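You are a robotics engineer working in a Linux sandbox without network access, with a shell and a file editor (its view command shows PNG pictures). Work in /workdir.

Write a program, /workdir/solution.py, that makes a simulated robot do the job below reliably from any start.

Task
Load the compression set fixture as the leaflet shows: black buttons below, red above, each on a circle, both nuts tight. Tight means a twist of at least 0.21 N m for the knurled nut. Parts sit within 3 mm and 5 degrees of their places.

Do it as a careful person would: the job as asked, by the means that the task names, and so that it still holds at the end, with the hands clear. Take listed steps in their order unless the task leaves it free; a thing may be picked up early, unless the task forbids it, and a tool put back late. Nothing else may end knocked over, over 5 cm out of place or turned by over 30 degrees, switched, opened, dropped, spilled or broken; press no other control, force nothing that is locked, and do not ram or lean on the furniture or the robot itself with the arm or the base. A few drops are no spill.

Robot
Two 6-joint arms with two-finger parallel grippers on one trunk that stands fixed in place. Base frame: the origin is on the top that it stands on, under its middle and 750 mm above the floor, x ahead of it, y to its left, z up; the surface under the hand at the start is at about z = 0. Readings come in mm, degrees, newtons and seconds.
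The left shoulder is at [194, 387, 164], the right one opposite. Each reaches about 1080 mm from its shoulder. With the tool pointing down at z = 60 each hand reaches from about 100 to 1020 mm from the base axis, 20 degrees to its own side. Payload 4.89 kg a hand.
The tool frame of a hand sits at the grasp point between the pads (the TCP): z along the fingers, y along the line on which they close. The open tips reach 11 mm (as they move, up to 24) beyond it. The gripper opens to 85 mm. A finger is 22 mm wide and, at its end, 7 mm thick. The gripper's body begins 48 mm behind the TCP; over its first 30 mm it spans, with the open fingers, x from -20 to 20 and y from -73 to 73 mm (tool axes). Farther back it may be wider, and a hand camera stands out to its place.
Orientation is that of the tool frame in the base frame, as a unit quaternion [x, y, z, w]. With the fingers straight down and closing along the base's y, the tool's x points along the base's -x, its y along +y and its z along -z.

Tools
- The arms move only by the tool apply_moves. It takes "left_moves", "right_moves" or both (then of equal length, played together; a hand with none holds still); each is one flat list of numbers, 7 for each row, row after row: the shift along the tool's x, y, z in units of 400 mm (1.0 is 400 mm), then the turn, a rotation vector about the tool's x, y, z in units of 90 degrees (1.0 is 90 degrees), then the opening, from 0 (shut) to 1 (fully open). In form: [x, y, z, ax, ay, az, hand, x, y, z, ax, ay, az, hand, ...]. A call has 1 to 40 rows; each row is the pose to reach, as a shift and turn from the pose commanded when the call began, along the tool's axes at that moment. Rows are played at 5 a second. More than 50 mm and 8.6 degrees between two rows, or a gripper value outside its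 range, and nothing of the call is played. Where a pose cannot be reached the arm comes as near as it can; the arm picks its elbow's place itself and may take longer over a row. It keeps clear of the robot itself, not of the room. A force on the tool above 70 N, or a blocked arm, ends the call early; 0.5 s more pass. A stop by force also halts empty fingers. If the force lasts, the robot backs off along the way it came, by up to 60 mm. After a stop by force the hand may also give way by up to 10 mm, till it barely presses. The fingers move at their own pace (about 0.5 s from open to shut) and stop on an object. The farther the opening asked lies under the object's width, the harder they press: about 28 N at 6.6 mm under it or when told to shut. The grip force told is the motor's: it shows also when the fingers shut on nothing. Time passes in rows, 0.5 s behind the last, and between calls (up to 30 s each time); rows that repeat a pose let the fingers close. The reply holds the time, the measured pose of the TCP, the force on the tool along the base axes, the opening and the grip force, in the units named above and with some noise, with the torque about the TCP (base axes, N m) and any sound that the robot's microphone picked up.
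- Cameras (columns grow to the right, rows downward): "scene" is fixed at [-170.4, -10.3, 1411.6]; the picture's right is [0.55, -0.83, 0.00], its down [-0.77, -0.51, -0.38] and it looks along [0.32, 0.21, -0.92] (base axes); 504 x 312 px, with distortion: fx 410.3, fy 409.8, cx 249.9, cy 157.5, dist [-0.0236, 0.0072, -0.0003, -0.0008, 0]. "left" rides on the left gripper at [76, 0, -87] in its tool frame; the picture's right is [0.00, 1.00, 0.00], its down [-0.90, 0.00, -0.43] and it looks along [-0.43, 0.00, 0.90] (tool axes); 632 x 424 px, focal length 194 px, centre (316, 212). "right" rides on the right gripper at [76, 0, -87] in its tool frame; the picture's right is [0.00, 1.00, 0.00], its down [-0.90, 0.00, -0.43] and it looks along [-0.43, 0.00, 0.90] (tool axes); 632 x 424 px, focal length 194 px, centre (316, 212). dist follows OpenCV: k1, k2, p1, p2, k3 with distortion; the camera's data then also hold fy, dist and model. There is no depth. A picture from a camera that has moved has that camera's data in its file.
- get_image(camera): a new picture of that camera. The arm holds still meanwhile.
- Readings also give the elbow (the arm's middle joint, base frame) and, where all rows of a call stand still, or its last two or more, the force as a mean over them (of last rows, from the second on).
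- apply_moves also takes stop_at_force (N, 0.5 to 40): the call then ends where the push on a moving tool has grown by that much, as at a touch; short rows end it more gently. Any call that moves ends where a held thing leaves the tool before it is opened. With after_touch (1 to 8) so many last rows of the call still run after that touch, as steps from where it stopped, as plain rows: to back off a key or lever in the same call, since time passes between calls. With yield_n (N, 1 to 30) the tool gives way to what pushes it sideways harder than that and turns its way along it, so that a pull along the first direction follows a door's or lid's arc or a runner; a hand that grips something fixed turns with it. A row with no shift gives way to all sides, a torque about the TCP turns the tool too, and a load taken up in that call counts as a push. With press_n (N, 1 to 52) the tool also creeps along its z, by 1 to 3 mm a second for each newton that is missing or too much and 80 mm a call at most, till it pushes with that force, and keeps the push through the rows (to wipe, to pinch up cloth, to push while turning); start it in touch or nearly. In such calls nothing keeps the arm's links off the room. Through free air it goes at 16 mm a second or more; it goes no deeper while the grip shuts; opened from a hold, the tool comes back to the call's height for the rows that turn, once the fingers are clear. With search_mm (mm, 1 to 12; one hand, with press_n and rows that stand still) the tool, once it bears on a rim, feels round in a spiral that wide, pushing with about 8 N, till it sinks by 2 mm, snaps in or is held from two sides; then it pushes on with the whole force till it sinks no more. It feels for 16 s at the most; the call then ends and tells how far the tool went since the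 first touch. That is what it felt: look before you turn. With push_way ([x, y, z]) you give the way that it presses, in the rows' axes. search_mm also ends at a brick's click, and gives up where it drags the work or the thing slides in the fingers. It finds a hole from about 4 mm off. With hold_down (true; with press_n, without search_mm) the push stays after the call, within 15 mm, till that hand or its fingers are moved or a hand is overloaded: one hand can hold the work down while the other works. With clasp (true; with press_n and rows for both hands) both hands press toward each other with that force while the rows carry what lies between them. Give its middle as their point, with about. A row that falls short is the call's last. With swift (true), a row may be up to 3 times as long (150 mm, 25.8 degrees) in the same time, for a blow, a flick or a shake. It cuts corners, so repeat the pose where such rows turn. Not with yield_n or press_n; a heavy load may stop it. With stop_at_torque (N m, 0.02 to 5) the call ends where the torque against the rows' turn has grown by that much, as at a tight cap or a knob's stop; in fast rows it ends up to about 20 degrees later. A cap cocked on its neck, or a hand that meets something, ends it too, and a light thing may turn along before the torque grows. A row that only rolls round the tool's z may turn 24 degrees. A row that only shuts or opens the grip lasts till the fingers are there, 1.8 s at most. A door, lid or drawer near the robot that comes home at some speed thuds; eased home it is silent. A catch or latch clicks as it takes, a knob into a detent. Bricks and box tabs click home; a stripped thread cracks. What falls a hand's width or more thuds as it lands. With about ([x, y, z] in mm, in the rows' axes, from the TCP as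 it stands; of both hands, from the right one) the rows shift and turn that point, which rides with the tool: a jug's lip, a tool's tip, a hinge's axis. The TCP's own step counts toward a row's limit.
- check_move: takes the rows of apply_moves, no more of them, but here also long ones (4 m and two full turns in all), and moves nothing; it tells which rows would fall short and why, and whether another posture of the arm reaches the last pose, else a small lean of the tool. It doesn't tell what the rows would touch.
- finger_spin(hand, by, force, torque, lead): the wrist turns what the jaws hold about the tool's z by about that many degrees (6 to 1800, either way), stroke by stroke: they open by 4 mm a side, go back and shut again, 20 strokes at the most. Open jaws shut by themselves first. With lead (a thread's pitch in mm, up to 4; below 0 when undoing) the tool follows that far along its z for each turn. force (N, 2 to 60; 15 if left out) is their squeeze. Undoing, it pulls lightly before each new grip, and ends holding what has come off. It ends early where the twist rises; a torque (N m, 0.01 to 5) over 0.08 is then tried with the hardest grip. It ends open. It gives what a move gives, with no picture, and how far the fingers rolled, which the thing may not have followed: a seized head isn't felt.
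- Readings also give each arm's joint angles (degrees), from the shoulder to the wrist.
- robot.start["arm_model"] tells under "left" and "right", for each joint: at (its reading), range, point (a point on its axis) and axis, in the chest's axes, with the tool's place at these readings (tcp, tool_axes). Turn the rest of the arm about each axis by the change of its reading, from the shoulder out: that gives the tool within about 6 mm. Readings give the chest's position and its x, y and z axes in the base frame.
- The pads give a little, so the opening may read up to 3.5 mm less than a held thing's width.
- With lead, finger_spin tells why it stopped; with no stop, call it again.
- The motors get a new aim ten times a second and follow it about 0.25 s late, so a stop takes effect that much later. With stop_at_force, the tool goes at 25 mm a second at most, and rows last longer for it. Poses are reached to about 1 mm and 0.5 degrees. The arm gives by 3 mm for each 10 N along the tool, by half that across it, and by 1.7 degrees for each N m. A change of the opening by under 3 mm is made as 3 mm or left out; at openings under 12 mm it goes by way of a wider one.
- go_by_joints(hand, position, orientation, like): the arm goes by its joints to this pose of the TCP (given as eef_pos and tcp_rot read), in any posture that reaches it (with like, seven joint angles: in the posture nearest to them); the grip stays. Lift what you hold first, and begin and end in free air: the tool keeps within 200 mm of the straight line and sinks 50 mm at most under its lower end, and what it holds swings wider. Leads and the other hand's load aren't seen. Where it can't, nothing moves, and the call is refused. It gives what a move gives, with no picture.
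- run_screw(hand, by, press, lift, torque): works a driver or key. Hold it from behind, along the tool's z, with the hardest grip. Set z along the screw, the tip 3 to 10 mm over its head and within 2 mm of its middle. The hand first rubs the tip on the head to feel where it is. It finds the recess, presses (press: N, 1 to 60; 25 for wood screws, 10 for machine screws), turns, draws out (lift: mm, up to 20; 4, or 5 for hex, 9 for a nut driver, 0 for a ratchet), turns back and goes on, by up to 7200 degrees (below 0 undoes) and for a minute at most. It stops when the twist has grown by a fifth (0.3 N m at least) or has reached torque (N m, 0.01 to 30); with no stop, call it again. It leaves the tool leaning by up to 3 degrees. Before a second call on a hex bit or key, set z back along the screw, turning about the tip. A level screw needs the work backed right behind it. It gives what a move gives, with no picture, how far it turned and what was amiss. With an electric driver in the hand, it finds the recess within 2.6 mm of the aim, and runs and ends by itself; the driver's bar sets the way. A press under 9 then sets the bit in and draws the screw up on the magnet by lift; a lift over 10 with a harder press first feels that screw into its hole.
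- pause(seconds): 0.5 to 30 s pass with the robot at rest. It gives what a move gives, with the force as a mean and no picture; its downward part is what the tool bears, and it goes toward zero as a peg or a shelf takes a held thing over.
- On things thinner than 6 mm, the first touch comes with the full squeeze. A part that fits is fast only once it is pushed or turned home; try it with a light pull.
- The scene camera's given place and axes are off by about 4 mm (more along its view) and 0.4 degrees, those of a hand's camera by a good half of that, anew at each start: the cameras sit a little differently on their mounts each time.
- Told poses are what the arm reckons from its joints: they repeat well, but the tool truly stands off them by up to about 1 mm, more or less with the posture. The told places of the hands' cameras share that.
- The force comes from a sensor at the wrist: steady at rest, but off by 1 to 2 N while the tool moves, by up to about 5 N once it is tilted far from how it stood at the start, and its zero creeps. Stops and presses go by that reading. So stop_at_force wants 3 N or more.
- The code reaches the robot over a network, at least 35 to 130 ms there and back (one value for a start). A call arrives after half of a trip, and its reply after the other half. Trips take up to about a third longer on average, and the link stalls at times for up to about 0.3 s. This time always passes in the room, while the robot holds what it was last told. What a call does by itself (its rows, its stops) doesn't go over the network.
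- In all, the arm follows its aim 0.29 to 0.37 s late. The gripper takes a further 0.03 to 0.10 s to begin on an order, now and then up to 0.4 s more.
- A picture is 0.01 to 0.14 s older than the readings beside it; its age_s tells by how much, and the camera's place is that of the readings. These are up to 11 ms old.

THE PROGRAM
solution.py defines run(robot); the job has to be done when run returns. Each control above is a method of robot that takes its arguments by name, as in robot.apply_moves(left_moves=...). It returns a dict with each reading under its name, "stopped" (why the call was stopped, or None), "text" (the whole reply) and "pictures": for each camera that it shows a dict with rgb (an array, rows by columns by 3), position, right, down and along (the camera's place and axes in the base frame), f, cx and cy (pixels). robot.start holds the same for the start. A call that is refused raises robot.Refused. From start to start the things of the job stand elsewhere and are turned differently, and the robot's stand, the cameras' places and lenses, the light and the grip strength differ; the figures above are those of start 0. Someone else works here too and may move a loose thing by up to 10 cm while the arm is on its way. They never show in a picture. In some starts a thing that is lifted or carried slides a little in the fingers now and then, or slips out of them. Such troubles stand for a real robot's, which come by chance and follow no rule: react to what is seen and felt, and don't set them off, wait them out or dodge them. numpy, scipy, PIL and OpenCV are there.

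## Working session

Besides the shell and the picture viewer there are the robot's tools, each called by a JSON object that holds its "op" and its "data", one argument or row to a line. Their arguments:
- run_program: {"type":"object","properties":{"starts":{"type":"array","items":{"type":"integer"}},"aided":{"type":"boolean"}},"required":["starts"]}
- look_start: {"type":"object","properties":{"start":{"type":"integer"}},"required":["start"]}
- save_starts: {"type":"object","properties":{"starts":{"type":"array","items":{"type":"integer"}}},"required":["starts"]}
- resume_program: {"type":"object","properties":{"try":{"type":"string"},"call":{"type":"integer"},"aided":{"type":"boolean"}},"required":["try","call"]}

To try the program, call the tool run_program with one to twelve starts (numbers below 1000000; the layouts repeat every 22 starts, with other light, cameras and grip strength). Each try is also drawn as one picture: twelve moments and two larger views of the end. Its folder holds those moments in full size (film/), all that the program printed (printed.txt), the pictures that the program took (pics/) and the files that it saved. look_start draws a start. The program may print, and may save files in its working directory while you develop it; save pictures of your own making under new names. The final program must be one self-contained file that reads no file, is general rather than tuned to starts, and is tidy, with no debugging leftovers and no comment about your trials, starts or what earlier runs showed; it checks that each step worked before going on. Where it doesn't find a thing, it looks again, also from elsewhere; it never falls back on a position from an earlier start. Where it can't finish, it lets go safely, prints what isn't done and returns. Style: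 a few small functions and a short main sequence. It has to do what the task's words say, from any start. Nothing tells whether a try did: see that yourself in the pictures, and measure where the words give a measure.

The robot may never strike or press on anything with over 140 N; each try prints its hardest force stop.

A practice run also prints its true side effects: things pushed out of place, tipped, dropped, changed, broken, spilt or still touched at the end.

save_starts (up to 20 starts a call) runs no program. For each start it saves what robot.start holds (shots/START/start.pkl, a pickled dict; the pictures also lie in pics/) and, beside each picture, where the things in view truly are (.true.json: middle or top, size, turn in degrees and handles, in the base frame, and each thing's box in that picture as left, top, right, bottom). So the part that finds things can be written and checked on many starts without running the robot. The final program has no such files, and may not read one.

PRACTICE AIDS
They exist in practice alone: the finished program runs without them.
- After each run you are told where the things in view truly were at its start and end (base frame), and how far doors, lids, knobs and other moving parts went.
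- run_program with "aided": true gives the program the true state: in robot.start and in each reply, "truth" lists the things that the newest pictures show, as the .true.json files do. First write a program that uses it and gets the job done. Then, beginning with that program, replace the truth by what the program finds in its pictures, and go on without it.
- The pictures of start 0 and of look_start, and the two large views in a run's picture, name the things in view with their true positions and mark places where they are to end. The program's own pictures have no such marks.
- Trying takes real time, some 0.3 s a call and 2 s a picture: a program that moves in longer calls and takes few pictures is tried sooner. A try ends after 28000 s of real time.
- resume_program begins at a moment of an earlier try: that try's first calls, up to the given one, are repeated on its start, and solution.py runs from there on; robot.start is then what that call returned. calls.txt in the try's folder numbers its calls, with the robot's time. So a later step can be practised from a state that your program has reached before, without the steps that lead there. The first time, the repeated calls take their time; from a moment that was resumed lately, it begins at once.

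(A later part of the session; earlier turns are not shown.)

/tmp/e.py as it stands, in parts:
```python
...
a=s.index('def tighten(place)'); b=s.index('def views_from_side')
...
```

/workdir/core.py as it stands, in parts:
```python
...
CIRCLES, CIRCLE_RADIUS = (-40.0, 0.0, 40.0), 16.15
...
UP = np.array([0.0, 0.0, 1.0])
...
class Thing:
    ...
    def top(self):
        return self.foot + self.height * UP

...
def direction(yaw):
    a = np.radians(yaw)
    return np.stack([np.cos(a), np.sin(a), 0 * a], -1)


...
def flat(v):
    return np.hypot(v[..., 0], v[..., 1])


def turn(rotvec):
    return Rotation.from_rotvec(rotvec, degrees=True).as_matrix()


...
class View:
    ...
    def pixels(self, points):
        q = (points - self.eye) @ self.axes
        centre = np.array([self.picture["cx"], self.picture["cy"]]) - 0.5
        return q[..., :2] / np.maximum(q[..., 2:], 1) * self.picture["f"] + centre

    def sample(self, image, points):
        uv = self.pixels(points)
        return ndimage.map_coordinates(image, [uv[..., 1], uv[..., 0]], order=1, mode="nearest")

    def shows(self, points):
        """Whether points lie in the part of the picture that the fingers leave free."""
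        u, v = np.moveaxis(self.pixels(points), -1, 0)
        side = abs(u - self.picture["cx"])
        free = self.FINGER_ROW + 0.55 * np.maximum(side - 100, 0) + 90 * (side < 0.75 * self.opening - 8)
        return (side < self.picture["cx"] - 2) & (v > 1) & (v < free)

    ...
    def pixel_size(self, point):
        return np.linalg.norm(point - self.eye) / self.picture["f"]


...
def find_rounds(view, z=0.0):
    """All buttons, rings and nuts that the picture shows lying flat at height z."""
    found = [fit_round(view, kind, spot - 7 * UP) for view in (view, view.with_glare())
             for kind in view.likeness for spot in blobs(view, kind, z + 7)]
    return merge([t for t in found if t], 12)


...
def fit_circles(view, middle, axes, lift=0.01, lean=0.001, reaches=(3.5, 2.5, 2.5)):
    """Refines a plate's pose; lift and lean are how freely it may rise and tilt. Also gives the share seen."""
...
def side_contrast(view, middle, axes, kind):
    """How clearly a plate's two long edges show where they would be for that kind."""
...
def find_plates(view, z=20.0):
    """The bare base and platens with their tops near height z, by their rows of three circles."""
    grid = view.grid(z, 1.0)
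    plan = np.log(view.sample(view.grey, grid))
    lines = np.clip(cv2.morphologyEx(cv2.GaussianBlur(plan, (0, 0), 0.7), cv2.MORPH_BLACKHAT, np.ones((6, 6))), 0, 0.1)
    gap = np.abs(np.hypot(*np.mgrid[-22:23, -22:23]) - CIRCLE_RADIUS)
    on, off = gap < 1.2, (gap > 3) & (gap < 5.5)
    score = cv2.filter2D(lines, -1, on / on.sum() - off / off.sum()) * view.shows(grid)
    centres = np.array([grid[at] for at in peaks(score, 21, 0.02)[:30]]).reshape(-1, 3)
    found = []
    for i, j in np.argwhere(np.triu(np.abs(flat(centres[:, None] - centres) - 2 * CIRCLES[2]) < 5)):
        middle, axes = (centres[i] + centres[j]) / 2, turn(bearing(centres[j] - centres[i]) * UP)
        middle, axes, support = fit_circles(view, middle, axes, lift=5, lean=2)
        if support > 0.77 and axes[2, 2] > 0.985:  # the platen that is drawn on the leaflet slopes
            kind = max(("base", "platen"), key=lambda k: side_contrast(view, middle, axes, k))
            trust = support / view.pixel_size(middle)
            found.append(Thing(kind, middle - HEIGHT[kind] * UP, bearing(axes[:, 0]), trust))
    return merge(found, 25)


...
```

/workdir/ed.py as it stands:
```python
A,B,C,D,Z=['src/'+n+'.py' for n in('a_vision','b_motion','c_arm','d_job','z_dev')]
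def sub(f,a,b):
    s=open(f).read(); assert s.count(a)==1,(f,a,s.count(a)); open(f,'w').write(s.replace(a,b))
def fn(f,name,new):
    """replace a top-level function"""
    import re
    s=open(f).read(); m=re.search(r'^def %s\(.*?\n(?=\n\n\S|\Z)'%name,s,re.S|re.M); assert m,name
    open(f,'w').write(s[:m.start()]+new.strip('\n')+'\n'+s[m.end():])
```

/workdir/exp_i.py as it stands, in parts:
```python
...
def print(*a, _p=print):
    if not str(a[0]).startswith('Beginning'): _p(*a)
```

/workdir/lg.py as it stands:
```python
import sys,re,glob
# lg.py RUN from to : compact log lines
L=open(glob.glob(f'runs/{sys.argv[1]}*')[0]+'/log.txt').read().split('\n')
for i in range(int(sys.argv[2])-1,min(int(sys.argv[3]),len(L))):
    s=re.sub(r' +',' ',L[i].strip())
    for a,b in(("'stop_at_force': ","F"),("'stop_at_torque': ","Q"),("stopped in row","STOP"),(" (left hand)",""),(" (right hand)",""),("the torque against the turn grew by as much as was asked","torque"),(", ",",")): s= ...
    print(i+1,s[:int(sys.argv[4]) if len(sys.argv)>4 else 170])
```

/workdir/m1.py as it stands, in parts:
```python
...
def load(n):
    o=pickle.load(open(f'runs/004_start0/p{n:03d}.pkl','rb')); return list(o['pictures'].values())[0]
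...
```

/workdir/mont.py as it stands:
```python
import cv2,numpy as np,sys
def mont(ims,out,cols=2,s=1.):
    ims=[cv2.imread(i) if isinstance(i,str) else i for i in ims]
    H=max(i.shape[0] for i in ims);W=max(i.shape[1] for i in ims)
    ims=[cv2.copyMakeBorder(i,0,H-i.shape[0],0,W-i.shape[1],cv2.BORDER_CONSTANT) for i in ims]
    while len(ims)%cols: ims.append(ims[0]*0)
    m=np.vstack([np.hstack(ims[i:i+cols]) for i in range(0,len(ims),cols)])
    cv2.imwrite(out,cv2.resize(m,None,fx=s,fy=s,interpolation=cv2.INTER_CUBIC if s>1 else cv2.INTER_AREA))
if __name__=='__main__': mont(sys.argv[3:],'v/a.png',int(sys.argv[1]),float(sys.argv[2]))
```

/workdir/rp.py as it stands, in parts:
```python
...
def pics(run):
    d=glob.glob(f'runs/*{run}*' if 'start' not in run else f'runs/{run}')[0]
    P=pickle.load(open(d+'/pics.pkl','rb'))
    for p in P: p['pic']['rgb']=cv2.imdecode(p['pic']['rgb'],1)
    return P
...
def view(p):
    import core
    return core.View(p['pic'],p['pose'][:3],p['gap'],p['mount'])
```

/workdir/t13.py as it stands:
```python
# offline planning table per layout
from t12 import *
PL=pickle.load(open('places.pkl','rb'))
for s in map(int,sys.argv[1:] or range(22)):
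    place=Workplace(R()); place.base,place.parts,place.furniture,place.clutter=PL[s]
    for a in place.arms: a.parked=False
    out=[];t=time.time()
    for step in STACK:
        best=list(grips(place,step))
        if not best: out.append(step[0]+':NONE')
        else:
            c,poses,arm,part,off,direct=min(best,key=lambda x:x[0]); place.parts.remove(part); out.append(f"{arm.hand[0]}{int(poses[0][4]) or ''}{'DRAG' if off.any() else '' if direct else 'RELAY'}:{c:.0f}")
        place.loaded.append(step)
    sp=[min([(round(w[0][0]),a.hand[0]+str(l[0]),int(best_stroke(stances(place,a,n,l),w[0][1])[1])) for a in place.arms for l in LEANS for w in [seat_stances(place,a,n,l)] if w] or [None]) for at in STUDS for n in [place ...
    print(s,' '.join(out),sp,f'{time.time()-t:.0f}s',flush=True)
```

```bash
cd /workdir && python3 lg.py 054_start33 470 665 150; python3 t13.py 11
```

```text
470 #313 pic 52
471 #315 t494 r18 [203.1,-80.2,119.6] [-177.8 0.2 -0.1] F [0.2,0.2,-0.1] T [-0.02,-0.01,0.0] w 61.5 0.0
472 #316 pic 53
473 #318 t498 r16 [254.8,-75.8,124.6] [78.6 -0.1 0.3] F [-0.5,-0.4,0.1] T [0.05,-0.09,-0.01] w 61.5 0.2
474 #319 t502 r15 [292.5,-76.4,120.5] [ 2.6 0. -0.5] F [-0.3,-0.4,0.5] T [0.05,-0.08,0.01] w 61.5 0.0
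475 #320 pic 54
476 #322 t506 r18 [246.3,-33.2,120.0] [92.1 -0.1 0.1] F [-0.2,-0.3,0.0] T [0.05,-0.06,0.01] w 61.5 0.1
477 #323 pic 55
478 #325 t511 r16 [250.7,-86.3,124.7] [-11.3 -0.5 0.4] F [-0.5,0.2,0.5] T [-0.03,-0.09,-0.01] w 61.5 0.0
479 #326 t514 r15 [250.1,-123.6,120.5] [-87.6 0. -0.2] F [0.0,-0.2,-0.3] T [0.04,-0.02,0.0] w 61.5 0.1
480 #327 pic 56
481 #329 t519 r19 [233.4,-82.1,124.6] [35.1 0.4 -0. ] F [0.0,-0.7,0.0] T [0.09,-0.04,0.0] w 61.5 0.1
482 #330 t524 r19 [215.4,-48.2,120.3] [137.4 0.2 -0.1] F [0.2,0.2,0.8] T [-0.04,0.01,0.0] w 61.5 0.0
483 #331 pic 57
484 #333 t529 r18 [278.8,-45.5,119.6] [47.4 0.2 0.2] F [-0.2,0.2,0.5] T [-0.02,-0.07,0.0] w 61.5 0.0
485 #334 pic 58
486 !! TROUBLE a platen is not where it was
487 > regroup
488 #335 t531 r4 [278.8,-45.5,119.6] [47.4 0.2 0.2] F [-0.3,0.0,0.4] T [0.0,-0.08,0.01] w 72.9 0.1
489 #336 t532 r4 [278.7,-45.6,170.4] [47.4 0. 0.3] F [-0.2,-0.4,-0.4] T [0.06,-0.06,-0.03] w 72.9 0.0
490 #337 pic 59
491 < regroup None
492 > fetch (platen,0.00,29.50)
493 > reaches platen[250.47 276.37 29.5 ]y-169.3 left (0.00,0.00)
494 > park right
495 #339 t536 r13 [436.3,-286.0,400.0] [-0. -0.1 0.1] F [-0.5,0.2,-0.1] T [-0.02,-0.08,-0.01] w 72.9 0.0
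496 < park True
497 < reaches True
498 > hover left ([347.13 625.35 36.76 104.3 0. 0. ],[347.13 625.35 36.76 -75.7 0. 0. ])
499 #342 t540 l14 [112.0,822.9,251.3] [129.4 0. 0.1] F [-1.1,0.2,-0.3] T [-0.04,-0.17,-0.02] w 61.5 0.1
500 #343 t544 l14 [346.8,625.9,117.2] [104.2 -0.1 0.1] F [0.1,0.3,-0.3] T [-0.04,0.02,-0.02] w 61.5 0.1
501 < hover [347.13 625.35 36.76 104.3 0. 0. ]
502 > look_closely left platen[347.13 625.35 14. ]y104.3
503 #344 pic 60
504 < look_closely platen[346.09 627.96 13.74]y-75.6
505 > hover left ([346.09 627.96 30. 104.39 0. 0. ])
506 #346 t546 l5 [346.3,627.2,110.2] [104.2 -0.1 0.1] F [-0.3,0.2,-0.2] T [-0.01,-0.04,-0.01] w 61.5 0.1
507 < hover [346.09 627.96 30. 104.39 0. 0. ]
508 #347 t548 l4 [346.1,629.0,55.6] [104.7 0.2 -0.3] F [-0.8,0.0,0.2] T [0.01,-0.11,-0.03] w 61.5 0.0
509 #348 t550 l8 {F8} [345.5,627.6,30.0] [104.2 -0. 0.2] F [-0.3,0.5,-0.5] T [-0.07,-0.04,-0.02] w 61.5 0.1
510 #349 t552 l4 [345.5,627.6,30.2] [104.2 0.1 0.1] F [-0.6,0.6,-0.2] T [0.0,-0.05,-0.06] w 50.0 39.1
511 #350 t553 l4 [346.3,626.8,109.5] [104.7 -0.1 -0.1] F [0.0,0.2,-6.3] T [-0.03,0.0,-0.03] w 50.0 39.3
512 < fetch (left,(0.00,0.00))
513 > deliver (platen,0.00,29.50) left (0.00,0.00)
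514 > hover left ([ 250.67 276.43 45.95 -169.49 0.07 0.09],[250.28 276.3 45.95 10.51 0.07 0.09]) 50.50
515 #351 check left hand would fall (row 37: the arm would meet the robot's body; short by 3.0 mm and 0.0 degrees; another pos
516 #352 check left hand would fall (row 37: the arm would meet the robot's body; short by 3.0 mm and 0.0 degrees; another pos
517 #353 check left hand would fall (row 37: the arm would meet the robot's body; short by 3.0 mm and 0.0 degrees; another pos
518 #355 t558 l18 [249.7,278.0,125.5] [10.3 0.1 0.2] F [-0.2,-0.2,-6.6] T [0.05,-0.02,-0.02] w 50.0 39.6
519 < hover [250.28 276.3 45.95 10.51 0.07 0.09]
520 #356 pic 61
521 > see_fixture -> False
522 #358 t563 l19 [258.8,231.4,120.6] [-79.4 0.1 -0.1] F [0.1,-0.3,-6.6] T [0.05,0.02,-0.02] w 50.0 39.0
523 #359 pic 62
524 > see_fixture -> base[249.67 276.18 0. ]y-169.4
525 > hover left ([ 249.86 276.24 45.95 -169.53 0.07 0.09],[249.48 276.12 45.95 10.47 0.07 0.09]) 50.50
526 #360 check left hand would fall (row 24: the arm would meet the robot's body; short by 3.0 mm and 0.0 degrees; another pos
527 #361 check left hand would fall (row 26: the arm would meet the robot's body; short by 3.0 mm and 0.0 degrees; another pos
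528 #362 check left hand would fall (row 26: the arm would meet the robot's body; short by 3.0 mm and 0.0 degrees; another pos
529 #364 t568 l17 [249.4,275.9,125.5] [10.2 0. -0.1] F [-0.3,-0.3,-6.1] T [0.05,-0.04,-0.04] w 50.0 39.1
530 < hover [249.48 276.12 45.95 10.47 0.07 0.09]
531 > see_held_platen left
532 #365 pic 63
533 held [-0.11 -0.08 16.15] [-169.64 0.12 0.2 ]
534 < see_held_platen None
535 > thread_on left platen[249.67 276.18 29.5 ]y-169.4 [249.59 276.23 45.65 10.49 0.13 0.08]
536 #366 t569 l3 [249.1,276.0,96.2] [10.7 0.3 0. ] F [0.3,-0.6,-6.2] T [0.09,0.03,-0.03] w 50.0 39.7
537 #367 t574 l21 {F6} [250.1,276.3,78.3] [10.6 -0. 0.1] F [-0.5,-0.5,-6.5] T [-0.07,-0.01,0.05] w 50.0 39.3
538 > lower left [250.1 276.3 45.65 10.49 0.13 0.08]
539 #368 t576 l8 {F8} [250.1,276.6,57.9] [10.6 -0. 0.1] F [0.4,-0.6,-5.7] T [-0.06,-0.01,0.06] w 50.0 39.1
540 #369 t579 l15 {F5} [249.6,276.4,45.7] [10.4 -0. 0.1] F [-1.3,-0.7,-6.3] T [0.05,-0.22,0.02] w 50.0 39.1 STOP 11: force; the commanded pose now lies on
541 < lower None
542 < thread_on None
543 #370 t581 l4 [249.6,276.4,45.7] [10.4 -0. 0.1] F [-0.8,0.0,-0.2] T [0.01,-0.11,-0.01] w 61.1 0.1
544 #371 t583 l4 [250.9,275.9,125.6] [10.4 -0.1 0.1] F [-0.1,0.4,-0.9] T [-0.02,-0.02,-0.03] w 61.1 0.2
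545 > inspect left ()
546 #372 pic 64
547 > see_fixture -> base[250.27 276.26 0. ]y-169.5
548 < inspect None
549 < deliver None
550 > fetch (ring,-76.00,37.50)
551 > reaches ring[324.99 290.13 37.5 ]y-169.5 left (-12.00,0.00) -> True
552 > hover left ([628.49 206.93 27.24 90. -12. 0. ],[627.99 207. 27.24 75. -12. 0. ],[628.98 207. 27.24 105. -12. 0. ])
553 #375 t588 l16 [627.6,189.1,103.8] [ 89.6 -12.1 0.3] F [0.6,0.1,-0.1] T [-0.01,0.09,0.01] w 35.3 0.1
554 < hover [628.49 206.93 27.24 90. -12. 0. ]
555 > look_closely left ring[628.49 208.84 0. ]y0.0
556 #376 pic 65
557 < look_closely ring[627.11 207.12 0. ]y0.0
558 > hover left ([627.11 205.21 27.24 90. -12. 0. ]) -> [627.11 205.21 27.24 90. -12. 0. ]
559 #377 t590 l4 [627.4,200.0,52.4] [ 90.1 -12.1 0.2] F [0.0,0.2,0.1] T [0.0,0.01,-0.02] w 35.3 0.1
560 #378 t592 l8 {F8} [626.9,204.9,27.0] [ 90.2 -11.9 -0.3] F [0.0,0.4,-0.4] T [-0.04,-0.01,-0.01] w 35.3 0.1
561 #379 t594 l4 [626.9,204.8,27.1] [ 90.2 -11.9 -0.3] F [-0.1,0.1,0.0] T [0.01,0.0,-0.01] w 23.9 39.3
562 #380 t595 l4 [627.2,188.9,105.2] [ 89.6 -12.1 0.3] F [0.6,-0.1,-1.1] T [0.07,0.09,-0.02] w 23.9 38.9
563 < fetch (left,(-12.00,0.00))
564 > deliver (ring,-76.00,37.50) left (-12.00,0.00)
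565 > hover left list21 42.50
566 #382 t598 l12 [314.2,274.7,141.8] [ 55.8 -11.7 -0.3] F [0.3,0.1,-0.5] T [0.01,0.05,-0.03] w 23.9 38.5
567 < hover [323.55 288.31 64.6 55.59 -11.86 -0.35]
568 #383 pic 66
569 > see_fixture -> base[250.24 276.31 0. ]y-169.4
570 > hover left list21 42.50 -> [323.5 288.48 64.6 55.68 -11.86 -0.35]
571 > see_held_platen left -> None
572 > thread_on left ring[324.94 290.31 37.5 ]y-169.4 [323.5 288.48 64.6 55.68 -11.86 -0.35]
573 #384 t600 l3 [323.2,288.4,107.4] [ 55.6 -12.2 -0.7] F [-0.3,0.2,0.1] T [-0.02,-0.03,-0.02] w 23.9 39.0
574 #385 t605 l21 {F6} [323.1,288.8,89.4] [ 55.5 -11.6 -0.3] F [0.3,0.4,-0.7] T [-0.05,0.06,-0.01] w 23.9 39.2
575 > lower left [323.1 288.8 64.6 55.68 -11.86 -0.35]
576 #386 t607 l6 {F8} [323.6,288.5,77.0] [ 56. -12. -0.2] F [0.0,-0.2,-0.5] T [0.02,0.03,-0.01] w 23.9 39.3
577 #387 t610 l15 {F5} [323.6,288.5,64.3] [ 55.5 -11.6 -0.1] F [0.4,0.0,1.3] T [-0.03,0.03,-0.04] w 23.9 38.8 STOP 12: force; the commanded pose now lies 
578 < lower None
579 < thread_on None
580 #388 t612 l4 [323.6,288.5,64.3] [ 55.5 -11.6 -0.1] F [0.2,0.4,-0.1] T [-0.03,0.02,-0.03] w 34.9 0.0
581 #389 t613 l4 [313.6,275.5,142.2] [ 55.5 -11.6 -0.1] F [-0.1,0.8,-1.0] T [-0.08,-0.04,-0.04] w 34.9 0.1
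582 > inspect left ()
583 #390 pic 67
584 > see_fixture -> base[250.51 276.01 0. ]y-169.5
585 < inspect None
586 < deliver None
587 > fetch (ring,76.00,37.50)
588 > rescue ring
589 > hover right ([309.98 366.75 25.47 195. 0. 0. ])
590 > park left
591 #392 t620 l20 [213.3,781.7,297.6] [114.7 -5.1 -0.1] F [-0.1,0.2,-0.7] T [-0.02,-0.02,-0.02] w 34.9 0.0
592 #393 t624 l20 [-350.2,668.1,428.1] [165.2 0.2 -0. ] F [-0.1,-0.7,-0.9] T [0.1,-0.01,-0.02] w 34.9 0.1
593 < park True
594 #395 t628 r16 [474.9,70.6,242.5] [111.6 0.1 -0.2] F [0.3,-0.2,-0.5] T [0.03,0.0,-0.01] w 34.9 0.1
595 #396 t632 r16 [310.5,367.3,106.7] [-165.2 -0.3 -0.4] F [0.3,-0.2,1.0] T [0.02,0.02,-0.01] w 34.9 0.0
596 < hover [309.98 366.75 25.47 195. 0. 0. ]
597 > look_closely right ring[303.22 364.94 0. ]y0.0
598 #397 pic 68
599 > find_on_edge ring 0.90 -> ()
600 #399 t638 r22 [313.1,342.7,125.0] [49.5 -0.2 -0.5] F [0.1,0.8,0.0] T [-0.12,-0.03,-0.02] w 34.9 0.0
601 #400 t643 r22 [314.9,321.8,120.4] [-75.2 0.1 -0.1] F [-0.2,0.2,0.1] T [-0.03,-0.05,0.0] w 34.9 0.1
602 #401 pic 69
603 < look_closely ring[303.39 364.17 0. ]y0.0
604 > hover right ([310.15 365.98 25.47 195. 0. 0. ])
605 #403 t649 r22 [312.2,344.8,124.9] [70.3 0.1 -0.3] F [0.1,-0.6,0.0] T [0.1,-0.03,0.0] w 34.9 0.0
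606 #404 t654 r22 [310.1,366.4,105.1] [-164.9 -0.2 -0.1] F [-0.2,-0.3,0.8] T [0.03,-0.05,0.0] w 34.9 0.0
607 < hover [310.15 365.98 25.47 195. 0. 0. ]
608 #405 t655 r4 [310.1,366.0,52.0] [-165.1 -0.2 -0.1] F [0.1,0.1,0.4] T [-0.01,-0.02,0.01] w 34.9 0.0
609 #406 t658 r8 {F8} [310.1,366.1,25.6] [-165.1 0.2 0. ] F [-0.4,0.1,0.0] T [-0.01,-0.07,0.0] w 34.9 0.0
610 #407 t659 r4 [310.1,366.1,25.8] [-165.1 0.2 0. ] F [-0.6,0.4,0.2] T [-0.05,-0.1,0.0] w 23.9 39.5
611 ===== DROP ring near [310. 366. 66. 195. 0. 0.]
612 #408 t662 r7 [309.7,365.9,105.1] [-165.1 0.2 0. ] F [-0.9,0.1,-0.3] T [-0.02,-0.14,-0.02] w 0.0 32.4
613 #409 t663 r1 [309.7,365.9,105.1] [-165.1 0.2 0. ] F [-0.8,0.4,-0.1] T [-0.06,-0.13,-0.03] w 0.0 32.5
614 !! TROUBLE a ring did not stay in the hand
615 > regroup
616 #410 t665 r4 [309.7,365.9,105.1] [-165.1 0.2 0. ] F [-0.8,0.6,-0.5] T [-0.08,-0.13,-0.04] w 10.7 0.0
617 #411 t666 r4 [309.9,365.9,170.1] [-165.1 0.2 0. ] F [0.0,0.2,-0.2] T [-0.02,-0.04,-0.01] w 10.7 0.1
618 #412 pic 70
619 > find_on_edge ring 0.90 -> ()
620 < regroup None
621 > fetch (ring,76.00,37.50)
622 > search ring
623 #413 pic 71
624 > find_on_edge ring 0.90 -> ()
625 > find_on_edge ring 0.70 -> (ring[307.22 361.4 0. ]y55.0T90s0.82)
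626 #415 t673 r22 [316.9,341.7,144.9] [42.8 0.5 0.3] F [-0.6,0.2,0.1] T [-0.03,-0.09,0.02] w 10.7 0.2
627 #416 t678 r21 [321.9,322.7,119.8] [-74.9 -0.3 -0. ] F [0.0,0.3,0.3] T [-0.04,-0.04,0.01] w 10.7 0.1
628 #417 pic 72
629 > find_on_edge ring 0.90 -> ()
630 > find_on_edge ring 0.70 -> (ring[308.31 359.4 0. ]y175.0T90s0.76)
631 #419 t683 r16 [308.8,372.2,125.1] [28.4 -0.4 -0.2] F [0.3,0.3,-0.1] T [-0.03,0.01,0.01] w 10.7 0.0
632 #420 t687 r15 [298.7,409.5,120.2] [105.1 -0.1 0.2] F [-0.3,0.3,0.3] T [-0.05,-0.06,0.01] w 10.7 0.0
633 #421 pic 73
634 > find_on_edge ring 0.90 -> ()
635 > find_on_edge ring 0.70 -> ()
636 #423 t692 r18 [266.4,353.9,119.5] [-164.9 0.1 0. ] F [-0.3,0.1,-0.1] T [0.0,-0.07,0.01] w 10.7 0.0
637 #424 pic 74
638 > find_on_edge ring 0.90 -> ()
639 > find_on_edge ring 0.70 -> ()
640 #426 t696 r16 [316.1,368.8,125.2] [90.9 0.1 -0.1] F [-0.3,-0.1,-0.7] T [0.0,-0.08,0.0] w 10.7 0.0
641 #427 t700 r15 [353.0,378.2,120.1] [15.1 -0. 0.2] F [-0.3,0.2,0.5] T [-0.03,-0.07,0.01] w 10.7 0.0
642 #428 pic 75
643 > find_on_edge ring 0.90 -> ()
644 > find_on_edge ring 0.70 -> ()
645 #430 t705 r13 [303.8,385.2,125.2] [96.2 0.1 0.2] F [0.4,0.3,0.0] T [-0.02,0.01,0.0] w 10.7 0.1
646 #431 t708 r12 [271.0,388.0,119.8] [149.7 -0.1 0. ] F [0.4,-0.1,0.0] T [0.01,0.04,0.01] w 10.7 0.0
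647 #432 pic 76
648 > find_on_edge ring 0.90 -> ()
649 > find_on_edge ring 0.70 -> ()
650 #434 t712 r13 [439.6,230.8,237.1] [68.4 -0.4 0.2] F [-0.3,0.3,-0.2] T [-0.05,-0.07,-0.03] w 85.3 0.0
651 #435 t715 r13 [528.9,80.5,330.9] [ 0.1 0. -0.5] F [-0.3,0.0,0.0] T [0.0,-0.05,0.0] w 85.3 0.1
652 #436 pic 77
653 > find_on_edge ring 0.90 -> (ring[305.32 351.64 0. ]y110.0T90s0.96)
654 < search None
655 > rescue ring -> None
656 !! TROUBLE no ring lay within easy reach
657 > regroup
658 #437 t719 r4 [529.0,80.5,330.9] [ 0.1 0. -0.5] F [-0.1,0.2,0.0] T [-0.02,-0.02,0.0] w 85.3 0.1
659 #438 t720 r3 [529.0,80.5,330.9] [ 0.1 0. -0.5] F [0.0,0.1,0.0] T [-0.01,0.0,0.0] w 85.3 0.1
660 #439 pic 78
661 > find_on_edge ring 0.90 -> (ring[305.42 351.62 0. ]y110.0T90s0.96)
662 < regroup None
663 > fetch (ring,76.00,37.50)
664 > rescue ring -> None
665 !! TROUBLE no ring lay within easy reach
11 l:1 r:1 r:0 r:0 r:1 l:5 l:0 r-12:8 r:0 r:0 r:0 l:4 l:5 r:6 [(5, 'l0', 150), (5, 'r0', 150)] 16s
```

```bash
cd /workdir && cat > t57.py <<'E'
import core,sys
from core import *
from rp import *
np.set_printoptions(suppress=True,precision=2,linewidth=200)
P=pics('054_start33')
ims=[]
for i in range(67,78):
    p=P[i]; v=view(p)
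    T=[t for t in p['truth'] or [] if 'ring' in t['name'] or 'spacer' in t['name']]
    tt=[t for t in T if flat(np.array(t['centre'])-[303,360,0])<20]
    c=np.array(tt[0]['centre'],float) if tt else np.array([303,359,5.])
    print(i,[(t['name'],t['centre'],t.get('size'),t.get('tilt')) for t in tt],'found',[(t.kind,t.foot,round(t.score,2)) for t in find_rounds(v) if flat(t.foot-c)<25], 'shows',v.shows(c))
    u,w=v.pixels(c).astype(int)
    im=p['pic']['rgb'][...,::-1]; im=np.pad(im,((50,50),(50,50),(0,0)))[w:w+100,u:u+100].copy(); cv2.putText(im,str(i),(3,12),0,0.4,(0,0,255)); ims.append(im)
mont(ims,'v/a.png',4,3.5)
E
python3 t57.py
```

```text
67 [('spacer ring', [303.0, 365.0, 5.0], [24.0, 24.0, 9.0], 0)] found [('ring', array([303.13, 364.18,   0.  ]), np.float64(0.7))] shows True
68 [('spacer ring', [303.0, 365.0, 5.0], [24.0, 24.0, 9.0], 0)] found [('ring', array([303.04, 364.1 ,   0.  ]), np.float64(0.91))] shows True
69 [('spacer ring', [303.0, 365.0, 5.0], [24.0, 24.0, 9.0], 0)] found [('ring', array([303.39, 364.17,   0.  ]), np.float64(0.72))] shows True
70 [('spacer ring', [303.0, 359.0, 5.0], [24.0, 24.0, 9.0], 0)] found [('ring', array([303.45, 358.73,   0.  ]), np.float64(0.61))] shows True
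71 [('spacer ring', [303.0, 359.0, 5.0], [24.0, 24.0, 9.0], 0)] found [('ring', array([303.64, 358.69,   0.  ]), np.float64(0.6))] shows True
72 [('spacer ring', [303.0, 359.0, 5.0], [24.0, 24.0, 9.0], 0)] found [('ring', array([303.84, 358.63,   0.  ]), np.float64(0.68))] shows True
73 [('spacer ring', [303.0, 359.0, 5.0], [24.0, 24.0, 9.0], 0)] found [('ring', array([303.21, 358.37,   0.  ]), np.float64(0.87))] shows True
74 [('spacer ring', [303.0, 359.0, 5.0], [24.0, 24.0, 9.0], 0)] found [('ring', array([302.96, 358.56,   0.  ]), np.float64(0.83))] shows True
75 [('spacer ring', [303.0, 359.0, 5.0], [24.0, 24.0, 9.0], 0)] found [('ring', array([303.05, 358.55,   0.  ]), np.float64(0.83))] shows True
76 [('spacer ring', [303.0, 359.0, 5.0], [24.0, 24.0, 9.0], 0)] found [('ring', array([303.15, 358.4 ,   0.  ]), np.float64(0.9))] shows True
77 [('spacer ring', [303.0, 359.0, 5.0], [24.0, 24.0, 9.0], 0)] found [('ring', array([302.67, 356.8 ,   0.  ]), np.float64(0.33))] shows True
```

View /workdir/v/a.png

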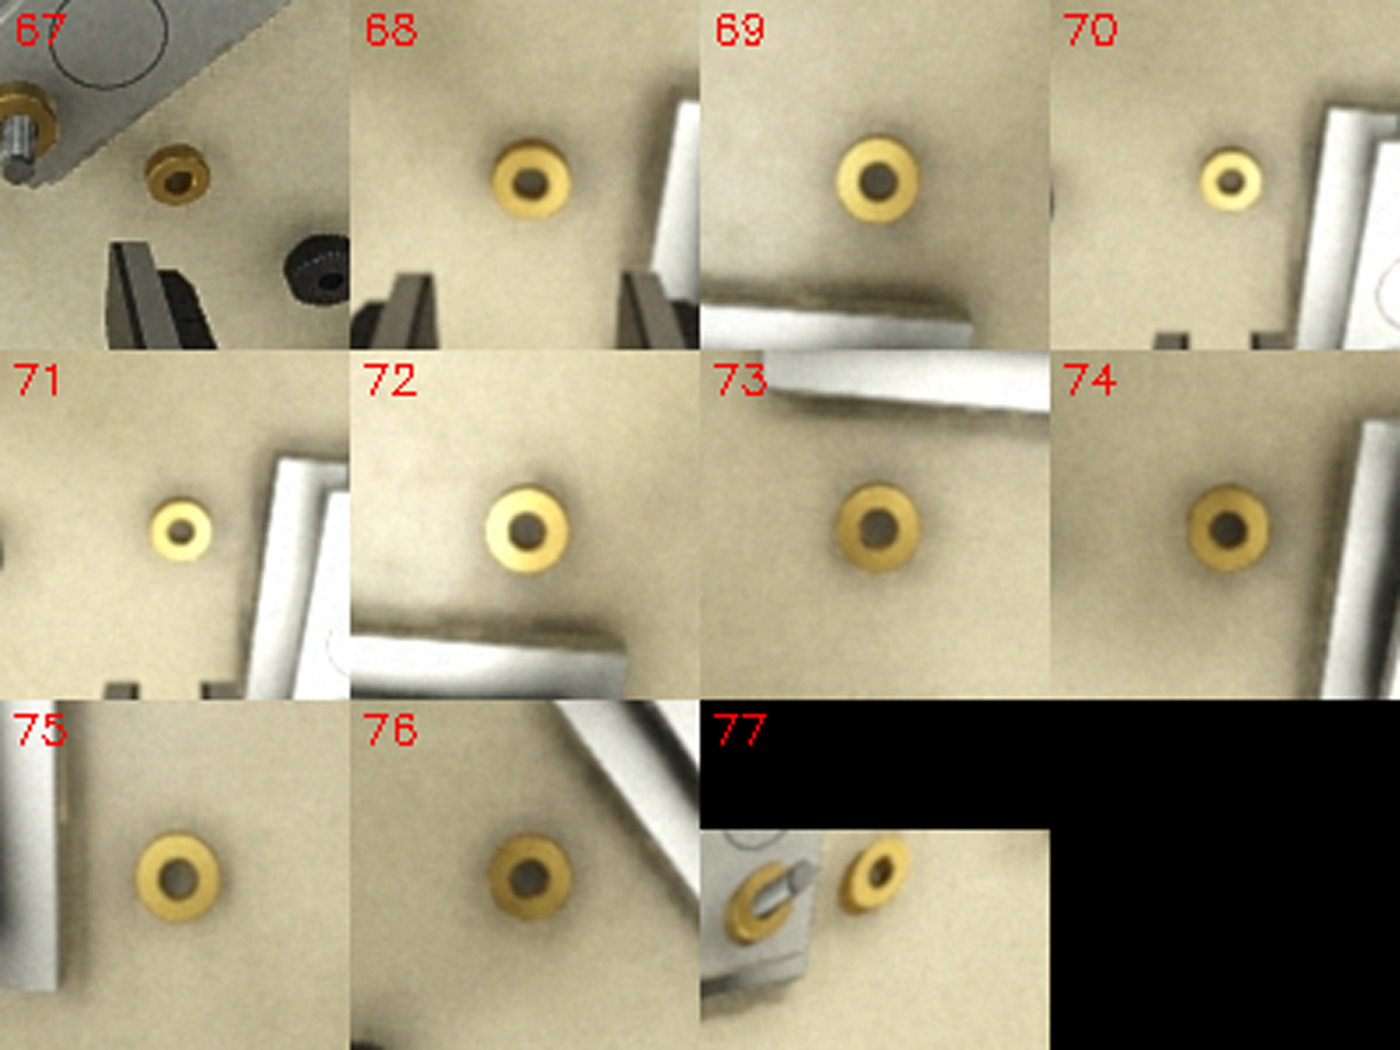

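```bash
cd /workdir && python3 lg.py 054_start33 418 471 150; cat > t58.py <<'E'
import core,sys
from core import *
from rp import *
np.set_printoptions(suppress=True,precision=1,linewidth=200)
P=pics('054_start33')
for i in range(0,70):
    p=P[i]; names=[n for n,_ in p['stack']]
    if set(names)&{'look_closely','regroup','search','survey'}:
        v=view(p); pl=find_plates(v,15.0 if 'survey' not in names else 20)
        if pl: print(i,names[-1],p['loaded'],[(t.kind,t.foot,round(t.yaw),round(t.score,2)) for t in pl])
print([(t['name'],t['centre'],t['yaw']) for p in P[:8] for t in p['truth'] if 'platen' in t['name']])
E
python3 t58.py
```

```text
418 #284 t444 r4 [236.1,381.3,51.1] [134.7 -0.1 0.1] F [-0.2,-0.3,0.6] T [0.04,-0.07,-0.02] w 38.4 0.0
419 #285 t447 r8 {F8} [235.2,381.3,24.8] [135.2 -0.1 -0.1] F [-0.1,-0.3,0.5] T [0.04,-0.04,0.01] w 38.4 0.1
420 #286 t448 r4 [235.8,381.3,24.9] [135.2 -0.1 -0.1] F [-0.4,-0.1,-0.1] T [0.02,-0.08,0.0] w 27.9 24.2
421 ===== DROP black near [236. 381. 65. 135. -0. -0.]
422 #287 t451 r8 [235.9,380.8,105.4] [134.6 0. 0.1] F [-0.1,-0.4,-0.4] T [0.05,-0.04,-0.02] w 20.4 0.1
423 #288 t452 r1 [235.9,380.8,105.4] [134.6 0. 0.1] F [-0.5,-0.3,-0.5] T [0.04,-0.08,-0.03] w 20.4 0.0
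424 !! TROUBLE a black did not stay in the hand
425 > regroup
426 #289 t454 r4 [235.9,380.8,105.3] [134.6 0. 0.1] F [-0.3,-0.2,-0.3] T [0.02,-0.06,-0.03] w 31.5 0.1
427 #290 t455 r4 [235.2,381.7,170.2] [134.6 0. 0.1] F [0.0,0.2,-0.4] T [-0.02,-0.02,-0.02] w 31.5 0.1
428 #291 pic 48
429 < regroup None
430 > fetch (black,40.00,17.00)
431 > reaches black[210.91 268.95 17. ]y-169.3 right (0.00,0.00) -> True
432 > hover right list8
433 #294 t459 r9 [236.4,381.8,105.0] [164.9 0. 0.1] F [0.1,0.1,-0.4] T [-0.01,-0.01,0.01] w 40.3 0.0
434 < hover [236.01 381.69 25.19 165. 0. 0. ]
435 > look_closely right black[236.01 381.69 0. ]y0.0
436 #295 pic 49
437 < look_closely black[236. 382.02 0. ]y0.0
438 > hover right ([236. 382.02 25.19 165. 0. 0. ]) -> [236. 382.02 25.19 165. 0. 0. ]
439 #296 t462 r4 [236.3,382.1,51.4] [164.9 0. 0. ] F [0.0,-0.2,0.0] T [0.01,-0.03,0.02] w 40.3 0.1
440 #297 t464 r8 {F8} [235.5,382.1,25.3] [164.9 0. 0.1] F [0.1,-0.1,0.1] T [0.0,-0.02,0.01] w 40.3 0.0
441 #298 t466 r4 [236.1,381.8,25.8] [165.6 0. 0.1] F [0.2,-0.1,0.0] T [0.0,-0.03,-0.01] w 27.9 27.6
442 #299 t467 r4 [235.4,381.5,104.9] [164.6 -0. -0.1] F [0.1,0.2,-0.6] T [-0.03,0.0,-0.02] w 27.9 26.7
443 < fetch (right,(0.00,0.00))
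444 > deliver (black,40.00,17.00) right (0.00,0.00)
445 > hover right list13 22.00
446 #301 t471 r13 [222.4,320.2,124.4] [80.8 -0.2 -0.1] F [-0.4,0.2,0.0] T [-0.03,-0.06,-0.01] w 27.9 27.1
447 #302 t474 r13 [210.2,268.3,122.5] [10.8 -0.2 -0. ] F [0.1,0.3,0.1] T [-0.05,0.01,0.01] w 27.9 27.0
448 < hover [210.77 268.87 42.8 10.75 0.01 0.11]
449 #303 pic 50
450 > see_fixture -> base[250.13 276.31 0. ]y-169.3
451 > hover right list13 22.00 -> [210.68 268.83 42.8 10.66 0.01 0.11]
452 #304 t476 r4 [210.6,269.0,65.2] [10.8 0.2 0.4] F [-0.2,-0.4,0.0] T [0.05,-0.05,-0.01] w 27.9 27.4
453 > lower right [210.68 268.83 42.8 10.66 0.01 0.11]
454 #305 t477 r5 {F8} [210.5,269.2,54.9] [10.3 -0.2 0.1] F [0.2,-0.3,0.4] T [0.05,0.01,0.0] w 27.9 27.0
455 #306 t480 r15 {F5} [210.4,269.4,42.6] [10.7 0.4 -0.1] F [-0.5,0.3,0.9] T [-0.04,-0.04,0.0] w 27.9 27.5 STOP 12: force; the commanded pose now lies on 
456 < lower None
457 #307 t482 r4 [210.3,269.4,42.6] [10.7 0.4 -0.1] F [-0.3,0.4,0.2] T [-0.06,-0.07,0.0] w 38.9 0.1
458 #308 t484 r4 [211.5,269.0,122.6] [10.7 0.4 -0.1] F [-0.2,0.4,-0.2] T [-0.05,-0.04,-0.02] w 38.9 0.0
459 > inspect right ((black,-40.00,17.00),(black,0.00,17.00),(black,40.00,17.00))
460 #309 pic 51
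461 > see_fixture -> base[250.47 276.37 0. ]y-169.3
462 < inspect None
463 < deliver None
464 > fetch (platen,0.00,29.50)
465 > reaches platen[250.47 276.37 29.5 ]y-169.3 right (0.00,0.00) -> True
466 > hover right ([248.14 -78.63 36.76 92.26 0. 0. ],[248.14 -78.63 36.76 -87.74 0. 0. ])
467 #312 t489 r16 [247.8,-79.0,116.6] [92.4 0.2 0. ] F [-0.3,-0.1,0.3] T [-0.02,-0.06,-0.01] w 61.5 0.1
468 < hover [248.14 -78.63 36.76 92.26 0. 0. ]
469 > look_closely right platen[248.14 -78.63 14. ]y-87.7
470 #313 pic 52
471 #315 t494 r18 [203.1,-80.2,119.6] [-177.8 0.2 -0.1] F [0.2,0.2,-0.1] T [-0.02,-0.01,0.0] w 61.5 0.0
0 survey 0 [('platen', array([254.2, 601.5,  14.2]), -76, np.float64(0.59)), ('platen', array([347.1, 625.2,  14.4]), -76, np.float64(0.58)), ('base', array([250.9, 273.4,   1.6]), -169, np.float64(0.54))]
1 survey 0 [('platen', array([254.1, 601.5,  14.8]), 104, np.float64(0.67)), ('platen', array([347.1, 625.3,  15. ]), 104, np.float64(0.67)), ('base', array([250.7, 273.4,   2.2]), -169, np.float64(0.39))]
2 survey 0 [('platen', array([255.8, 603.4,  15.1]), 104, np.float64(0.62)), ('platen', array([348.4, 627.1,  15.7]), -76, np.float64(0.5))]
4 survey 0 [('base', array([250.2, 276.8,   1.5]), 11, np.float64(0.5))]
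5 survey 0 [('base', array([250.6, 277.5,   0.8]), 11, np.float64(0.49))]
6 survey 0 [('base', array([251. , 277.3,   0.8]), 11, np.float64(0.59)), ('platen', array([248.1, -78.6, -11.9]), -88, np.float64(0.33))]
7 survey 0 [('base', array([250.8, 276.6,   1.4]), -169, np.float64(0.63)), ('platen', array([252.9, 605.2,  15.1]), 105, np.float64(0.46))]
21 regroup 0 [('base', array([250. , 275.7,  -0.4]), -169, np.float64(0.73))]
26 regroup 1 [('base', array([250. , 275.9,  -0.1]), -169, np.float64(0.73))]
27 look_closely 1 [('base', array([250.4, 275.8,   0.2]), -169, np.float64(0.89))]
60 look_closely 5 [('platen', array([346.1, 628. ,  13.7]), -76, np.float64(0.97))]
[('platen', [253.0, 604.0, 18.0], -76.0), ('platen', [346.0, 628.0, 18.0], -76.0), ('platen', [253.0, 604.0, 18.0], -76.0), ('platen', [346.0, 628.0, 18.0], -76.0), ('platen', [253.0, 604.0, 18.0], -76.0), ('platen', [346.0, 628.0, 18.0], -76.0), ('platen', [253.0, 604.0, 18.0], -76.0), ('platen', [346.0, 628.0, 18.0], -76.0), ('platen', [253.0, 604.0, 18.0], -76.0), ('platen', [346.0, 628.0, 18.0], -76.0), ('platen', [253.0, 604.0, 18.0], -76.0), ('platen', [346.0, 628.0, 18.0], -76.0), ('platen', [253.0, 604.0, 18.0], -76.0), ('platen', [346.0, 628.0, 18.0], -76.0), ('platen', [253.0, 604.0, 18.0], -76.0), ('platen', [346.0, 628.0, 18.0], -76.0)]
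```

```bash
cd /workdir && python3 rp.py 054_start33 full 2 1.2 6 52 && python3 - <<'E'
from rp import *
import numpy as np
P=pics('054_start33'); v=view(P[6]); print(v.pixels(np.array([248.1,-78.6,-4])))
print([(t['name'],t['centre'],t['size']) for t in P[52]['truth']])
E
```

```text
[131.17989749 198.71253924]
[('fixture base', [250.0, 276.0, 34.0], [200.0, 80.0, 68.0]), ('set button', [210.0, 269.0, 23.0], [29.0, 29.0, 12.0]), ('set button', [290.0, 284.0, 23.0], [29.0, 29.0, 12.0]), ('set button', [251.0, 276.0, 23.0], [29.0, 29.0, 12.0]), ('spacer ring', [324.0, 290.0, 22.0], [24.0, 24.0, 9.0]), ('spacer ring', [175.0, 262.0, 22.0], [24.0, 24.0, 9.0]), ('set button', [476.0, 72.0, 6.0], [29.0, 29.0, 12.0]), ('set button', [405.0, 100.0, 6.0], [29.0, 29.0, 12.0]), ('set button', [311.0, 141.0, 6.0], [29.0, 29.0, 12.0]), ('spacer ring', [627.0, 207.0, 5.0], [24.0, 24.0, 9.0]), ('spacer ring', [303.0, 365.0, 5.0], [24.0, 24.0, 9.0]), ('platen', [346.0, 628.0, 18.0], [188.0, 50.0, 8.0]), ('knurled nut', [273.0, 439.0, 9.0], [32.0, 32.0, 18.0]), ('knurled nut', [460.0, 228.0, 9.0], [32.0, 32.0, 18.0]), ('outer shell', [240.0, -97.0, 12.0], [36.0, 36.0, 24.0]), ('outer shell', [240.0, -29.0, 12.0], [36.0, 36.0, 24.0])]
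```

View /workdir/v/a.png

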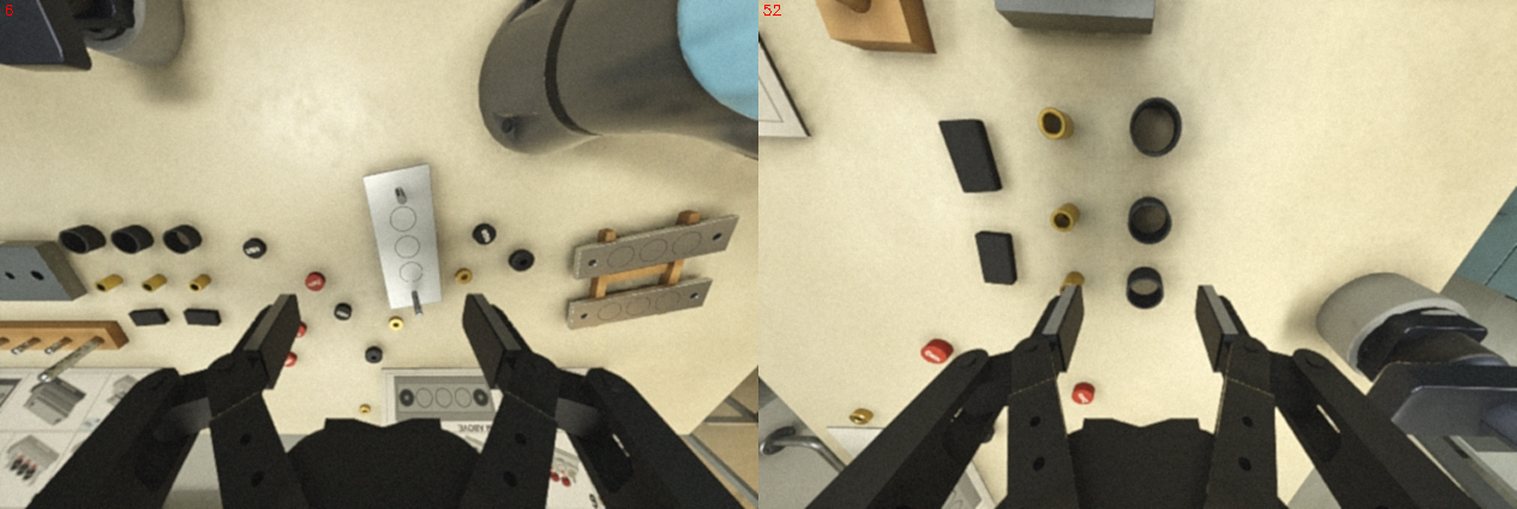

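```bash
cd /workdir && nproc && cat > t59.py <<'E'
import core,sys,glob,pickle,os
from core import *
from rp import *
from multiprocessing import Pool
np.set_printoptions(suppress=True,precision=1,linewidth=200)
def job(d):
    try: P=pickle.load(open(d+'/pics.pkl','rb'))
    except Exception: return []
    out=[]
    for i,p in enumerate(P):
        names=[n for n,_ in p['stack']]
        if not p.get('truth') or not ('survey' in names or ('search' in names and p['pose'][2]>200)): continue
        p['pic']['rgb']=cv2.imdecode(p['pic']['rgb'],1); v=view(p)
        T=[t for q in P[:8] for t in q['truth'] or [] if t['name'] in('platen','fixture base')]
        for pl in find_plates(v):
            real=min([flat(pl.foot-np.array(t['centre'])) for t in T]+[999])<12
            axes=turn(pl.yaw*UP)
            face=pl.top+np.array(CIRCLES)[:,None,None]*axes[:,0]+10*direction(np.arange(0,360,30))
            g=v.sample(v.grey,face)
            sup=fit_circles(v,pl.top,axes,lift=5,lean=2)[2]
            out.append((os.path.basename(d),i,real,pl.kind,pl.top,pl.score,sup,side_contrast(v,pl.top,axes,pl.kind),np.median(g),np.percentile(g,90)/np.percentile(g,10)))
    return out
if __name__=='__main__':
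    ds=[d for d in sorted(glob.glob('runs/0[2-5]*_start*')) if os.path.exists(d+'/pics.pkl')]
    with Pool(4) as pool: R=sum(pool.map(job,ds,1),[])
    pickle.dump(R,open('plates2.pkl','wb'))
    print(len(ds),len(R))
    for r in R:
        if not r[2]: print(r)
    A=np.array([[r[4][2],*r[5:]] for r in R if r[2]])
    for q in(0,0.5,2,50,98,99.5,100): print(q,np.percentile(A,q,0).round(3).tolist())
E
OMP_NUM_THREADS=1 timeout 560 python3 t59.py
```

```text
2
80 1102
('048_start239', 148, np.False_, 'platen', array([297.8, 361.9,  42.6]), np.float64(0.35334813880309757), np.float64(0.9111111111111111), np.float32(0.4767743), np.float32(0.5767096), np.float32(1.1953679))
('054_start33', 6, np.False_, 'platen', array([248.1, -78.6,  -3.9]), np.float64(0.33367347686102616), np.float64(0.6277777777777778), np.float32(0.06986244), np.float32(0.27583432), np.float32(4.2153225))
0 [8.815, 0.287, 0.8, 0.182, 0.365, 1.002]
0.5 [10.192, 0.315, 0.814, 0.278, 0.377, 1.007]
2 [12.22, 0.324, 0.856, 0.331, 0.392, 1.022]
50 [21.255, 0.565, 0.994, 0.702, 0.94, 1.16]
98 [27.988, 0.679, 1.0, 1.784, 1.519, 2.722]
99.5 [36.912, 0.685, 1.0, 2.242, 1.598, 3.345]
100 [37.522, 0.697, 1.0, 2.351, 1.657, 3.741]
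```

```bash
cd /workdir && python3 - <<'E'
from ed import *
sub(A,'''        if support > 0.77 and axes[2, 2] > 0.985:  # the platen that is drawn on the leaflet slopes
            kind = max(("base", "platen"), key=lambda k: side_contrast(view, middle, axes, k))
            trust = support / view.pixel_size(middle)
''','''        contrast, kind = max((side_contrast(view, middle, axes, kind), kind) for kind in ("base", "platen"))
        lying = middle[2] > 3 and axes[2, 2] > 0.985  # the platen that is drawn on the leaflet slopes
        if support > 0.77 and contrast > 0.1 and lying:
            trust = support / view.pixel_size(middle)
''')
E
cat > t60.py <<'E'
# side contrast of real plates in close views (must stay above the threshold)
import core,sys,glob,pickle,os
from core import *
from rp import *
from multiprocessing import Pool
def job(d):
    P=pickle.load(open(d+'/pics.pkl','rb')); out=[]
    for i,p in enumerate(P):
        names=[n for n,_ in p['stack']]
        if not p.get('base') or 'survey' in names or i%2: continue
        z=17 if p['loaded']<6 else 37.5 if p['loaded']<12 else 58
        p['pic']['rgb']=cv2.imdecode(p['pic']['rgb'],1); v=view(p)
        for pl in find_plates(v,z):
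            axes=turn(pl.yaw*UP); out.append((side_contrast(v,pl.top,axes,pl.kind),os.path.basename(d),i,pl.kind,round(pl.top[2]),names[-1],p['loaded']))
    return out
if __name__=='__main__':
    ds=[d for d in sorted(glob.glob('runs/0[345]*_start*')) if os.path.exists(d+'/pics.pkl')][-50:]
    with Pool(2) as pool: R=sorted(sum(pool.map(job,ds,1),[]))
    print(len(R)); [print(r) for r in R[:12]]
E
OMP_NUM_THREADS=1 timeout 560 python3 t60.py
```

```text
multiprocessing.pool.RemoteTraceback: 
"""
Traceback (most recent call last):
  File "/workdir/t60.py", line 14, in job
    axes=turn(pl.yaw*UP); out.append((side_contrast(v,pl.top,axes,pl.kind),os.path.basename(d),i,pl.kind,round(pl.top[2]),names[-1],p['loaded']))
                                                                                                                          ~~~~~^^^^
IndexError: list index out of range
"""

The above exception was the direct cause of the following exception:

Traceback (most recent call last):
  File "/workdir/t60.py", line 18, in <module>
    with Pool(2) as pool: R=sorted(sum(pool.map(job,ds,1),[]))
                                       ~~~~~~~~^^^^^^^^^^
IndexError: list index out of range
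```

```bash
cd /workdir && sed -i 's/names\[-1\]/names[-1:]/' t60.py && time OMP_NUM_THREADS=1 timeout 560 python3 t60.py
```

```text
1659
(np.float32(0.05349403), '053_start254', 42, 'base', 37, ['inspect'], 6)
(np.float32(0.06271202), '045_start254', 72, 'platen', 57, ['inspect'], 14)
(np.float32(0.06795828), '050_start254', 42, 'platen', 37, ['inspect'], 6)
(np.float32(0.07544573), '053_start65', 58, 'base', 37, ['inspect'], 8)
(np.float32(0.079785496), '037_start65', 52, 'base', 38, ['inspect'], 8)
(np.float32(0.07988612), '053_start232', 42, 'platen', 37, ['inspect'], 6)
(np.float32(0.080840856), '054_start60', 88, 'platen', 37, ['inspect'], 11)
(np.float32(0.08446066), '054_start60', 66, 'base', 37, ['deliver'], 7)
(np.float32(0.08476735), '037_start62', 52, 'platen', 37, ['look_closely'], 7)
(np.float32(0.08842471), '037_start64', 54, 'base', 38, ['look_closely'], 7)
(np.float32(0.08849738), '054_start241', 404, 'platen', 58, ['inspect'], 13)
(np.float32(0.08902237), '050_start232', 42, 'platen', 37, ['inspect'], 6)
real	2m11.245s
user	4m5.437s
sys	0m5.241s
```

```bash
cd /workdir && grep -n "contrast, kind = max" -B2 -A6 src/a_vision.py; diff -rq src src_old13
```

```text
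321-        middle, axes = (centres[i] + centres[j]) / 2, turn(bearing(centres[j] - centres[i]) * UP)
322-        middle, axes, support = fit_circles(view, middle, axes, lift=5, lean=2)
323:        contrast, kind = max((side_contrast(view, middle, axes, kind), kind) for kind in ("base", "platen"))
324-        lying = middle[2] > 3 and axes[2, 2] > 0.985  # the platen that is drawn on the leaflet slopes
325-        if support > 0.77 and contrast > 0.1 and lying:
326-            trust = support / view.pixel_size(middle)
327-            found.append(Thing(kind, middle - HEIGHT[kind] * UP, bearing(axes[:, 0]), trust))
328-    return merge(found, 25)
329-
Files src/a_vision.py and src_old13/a_vision.py differ
```

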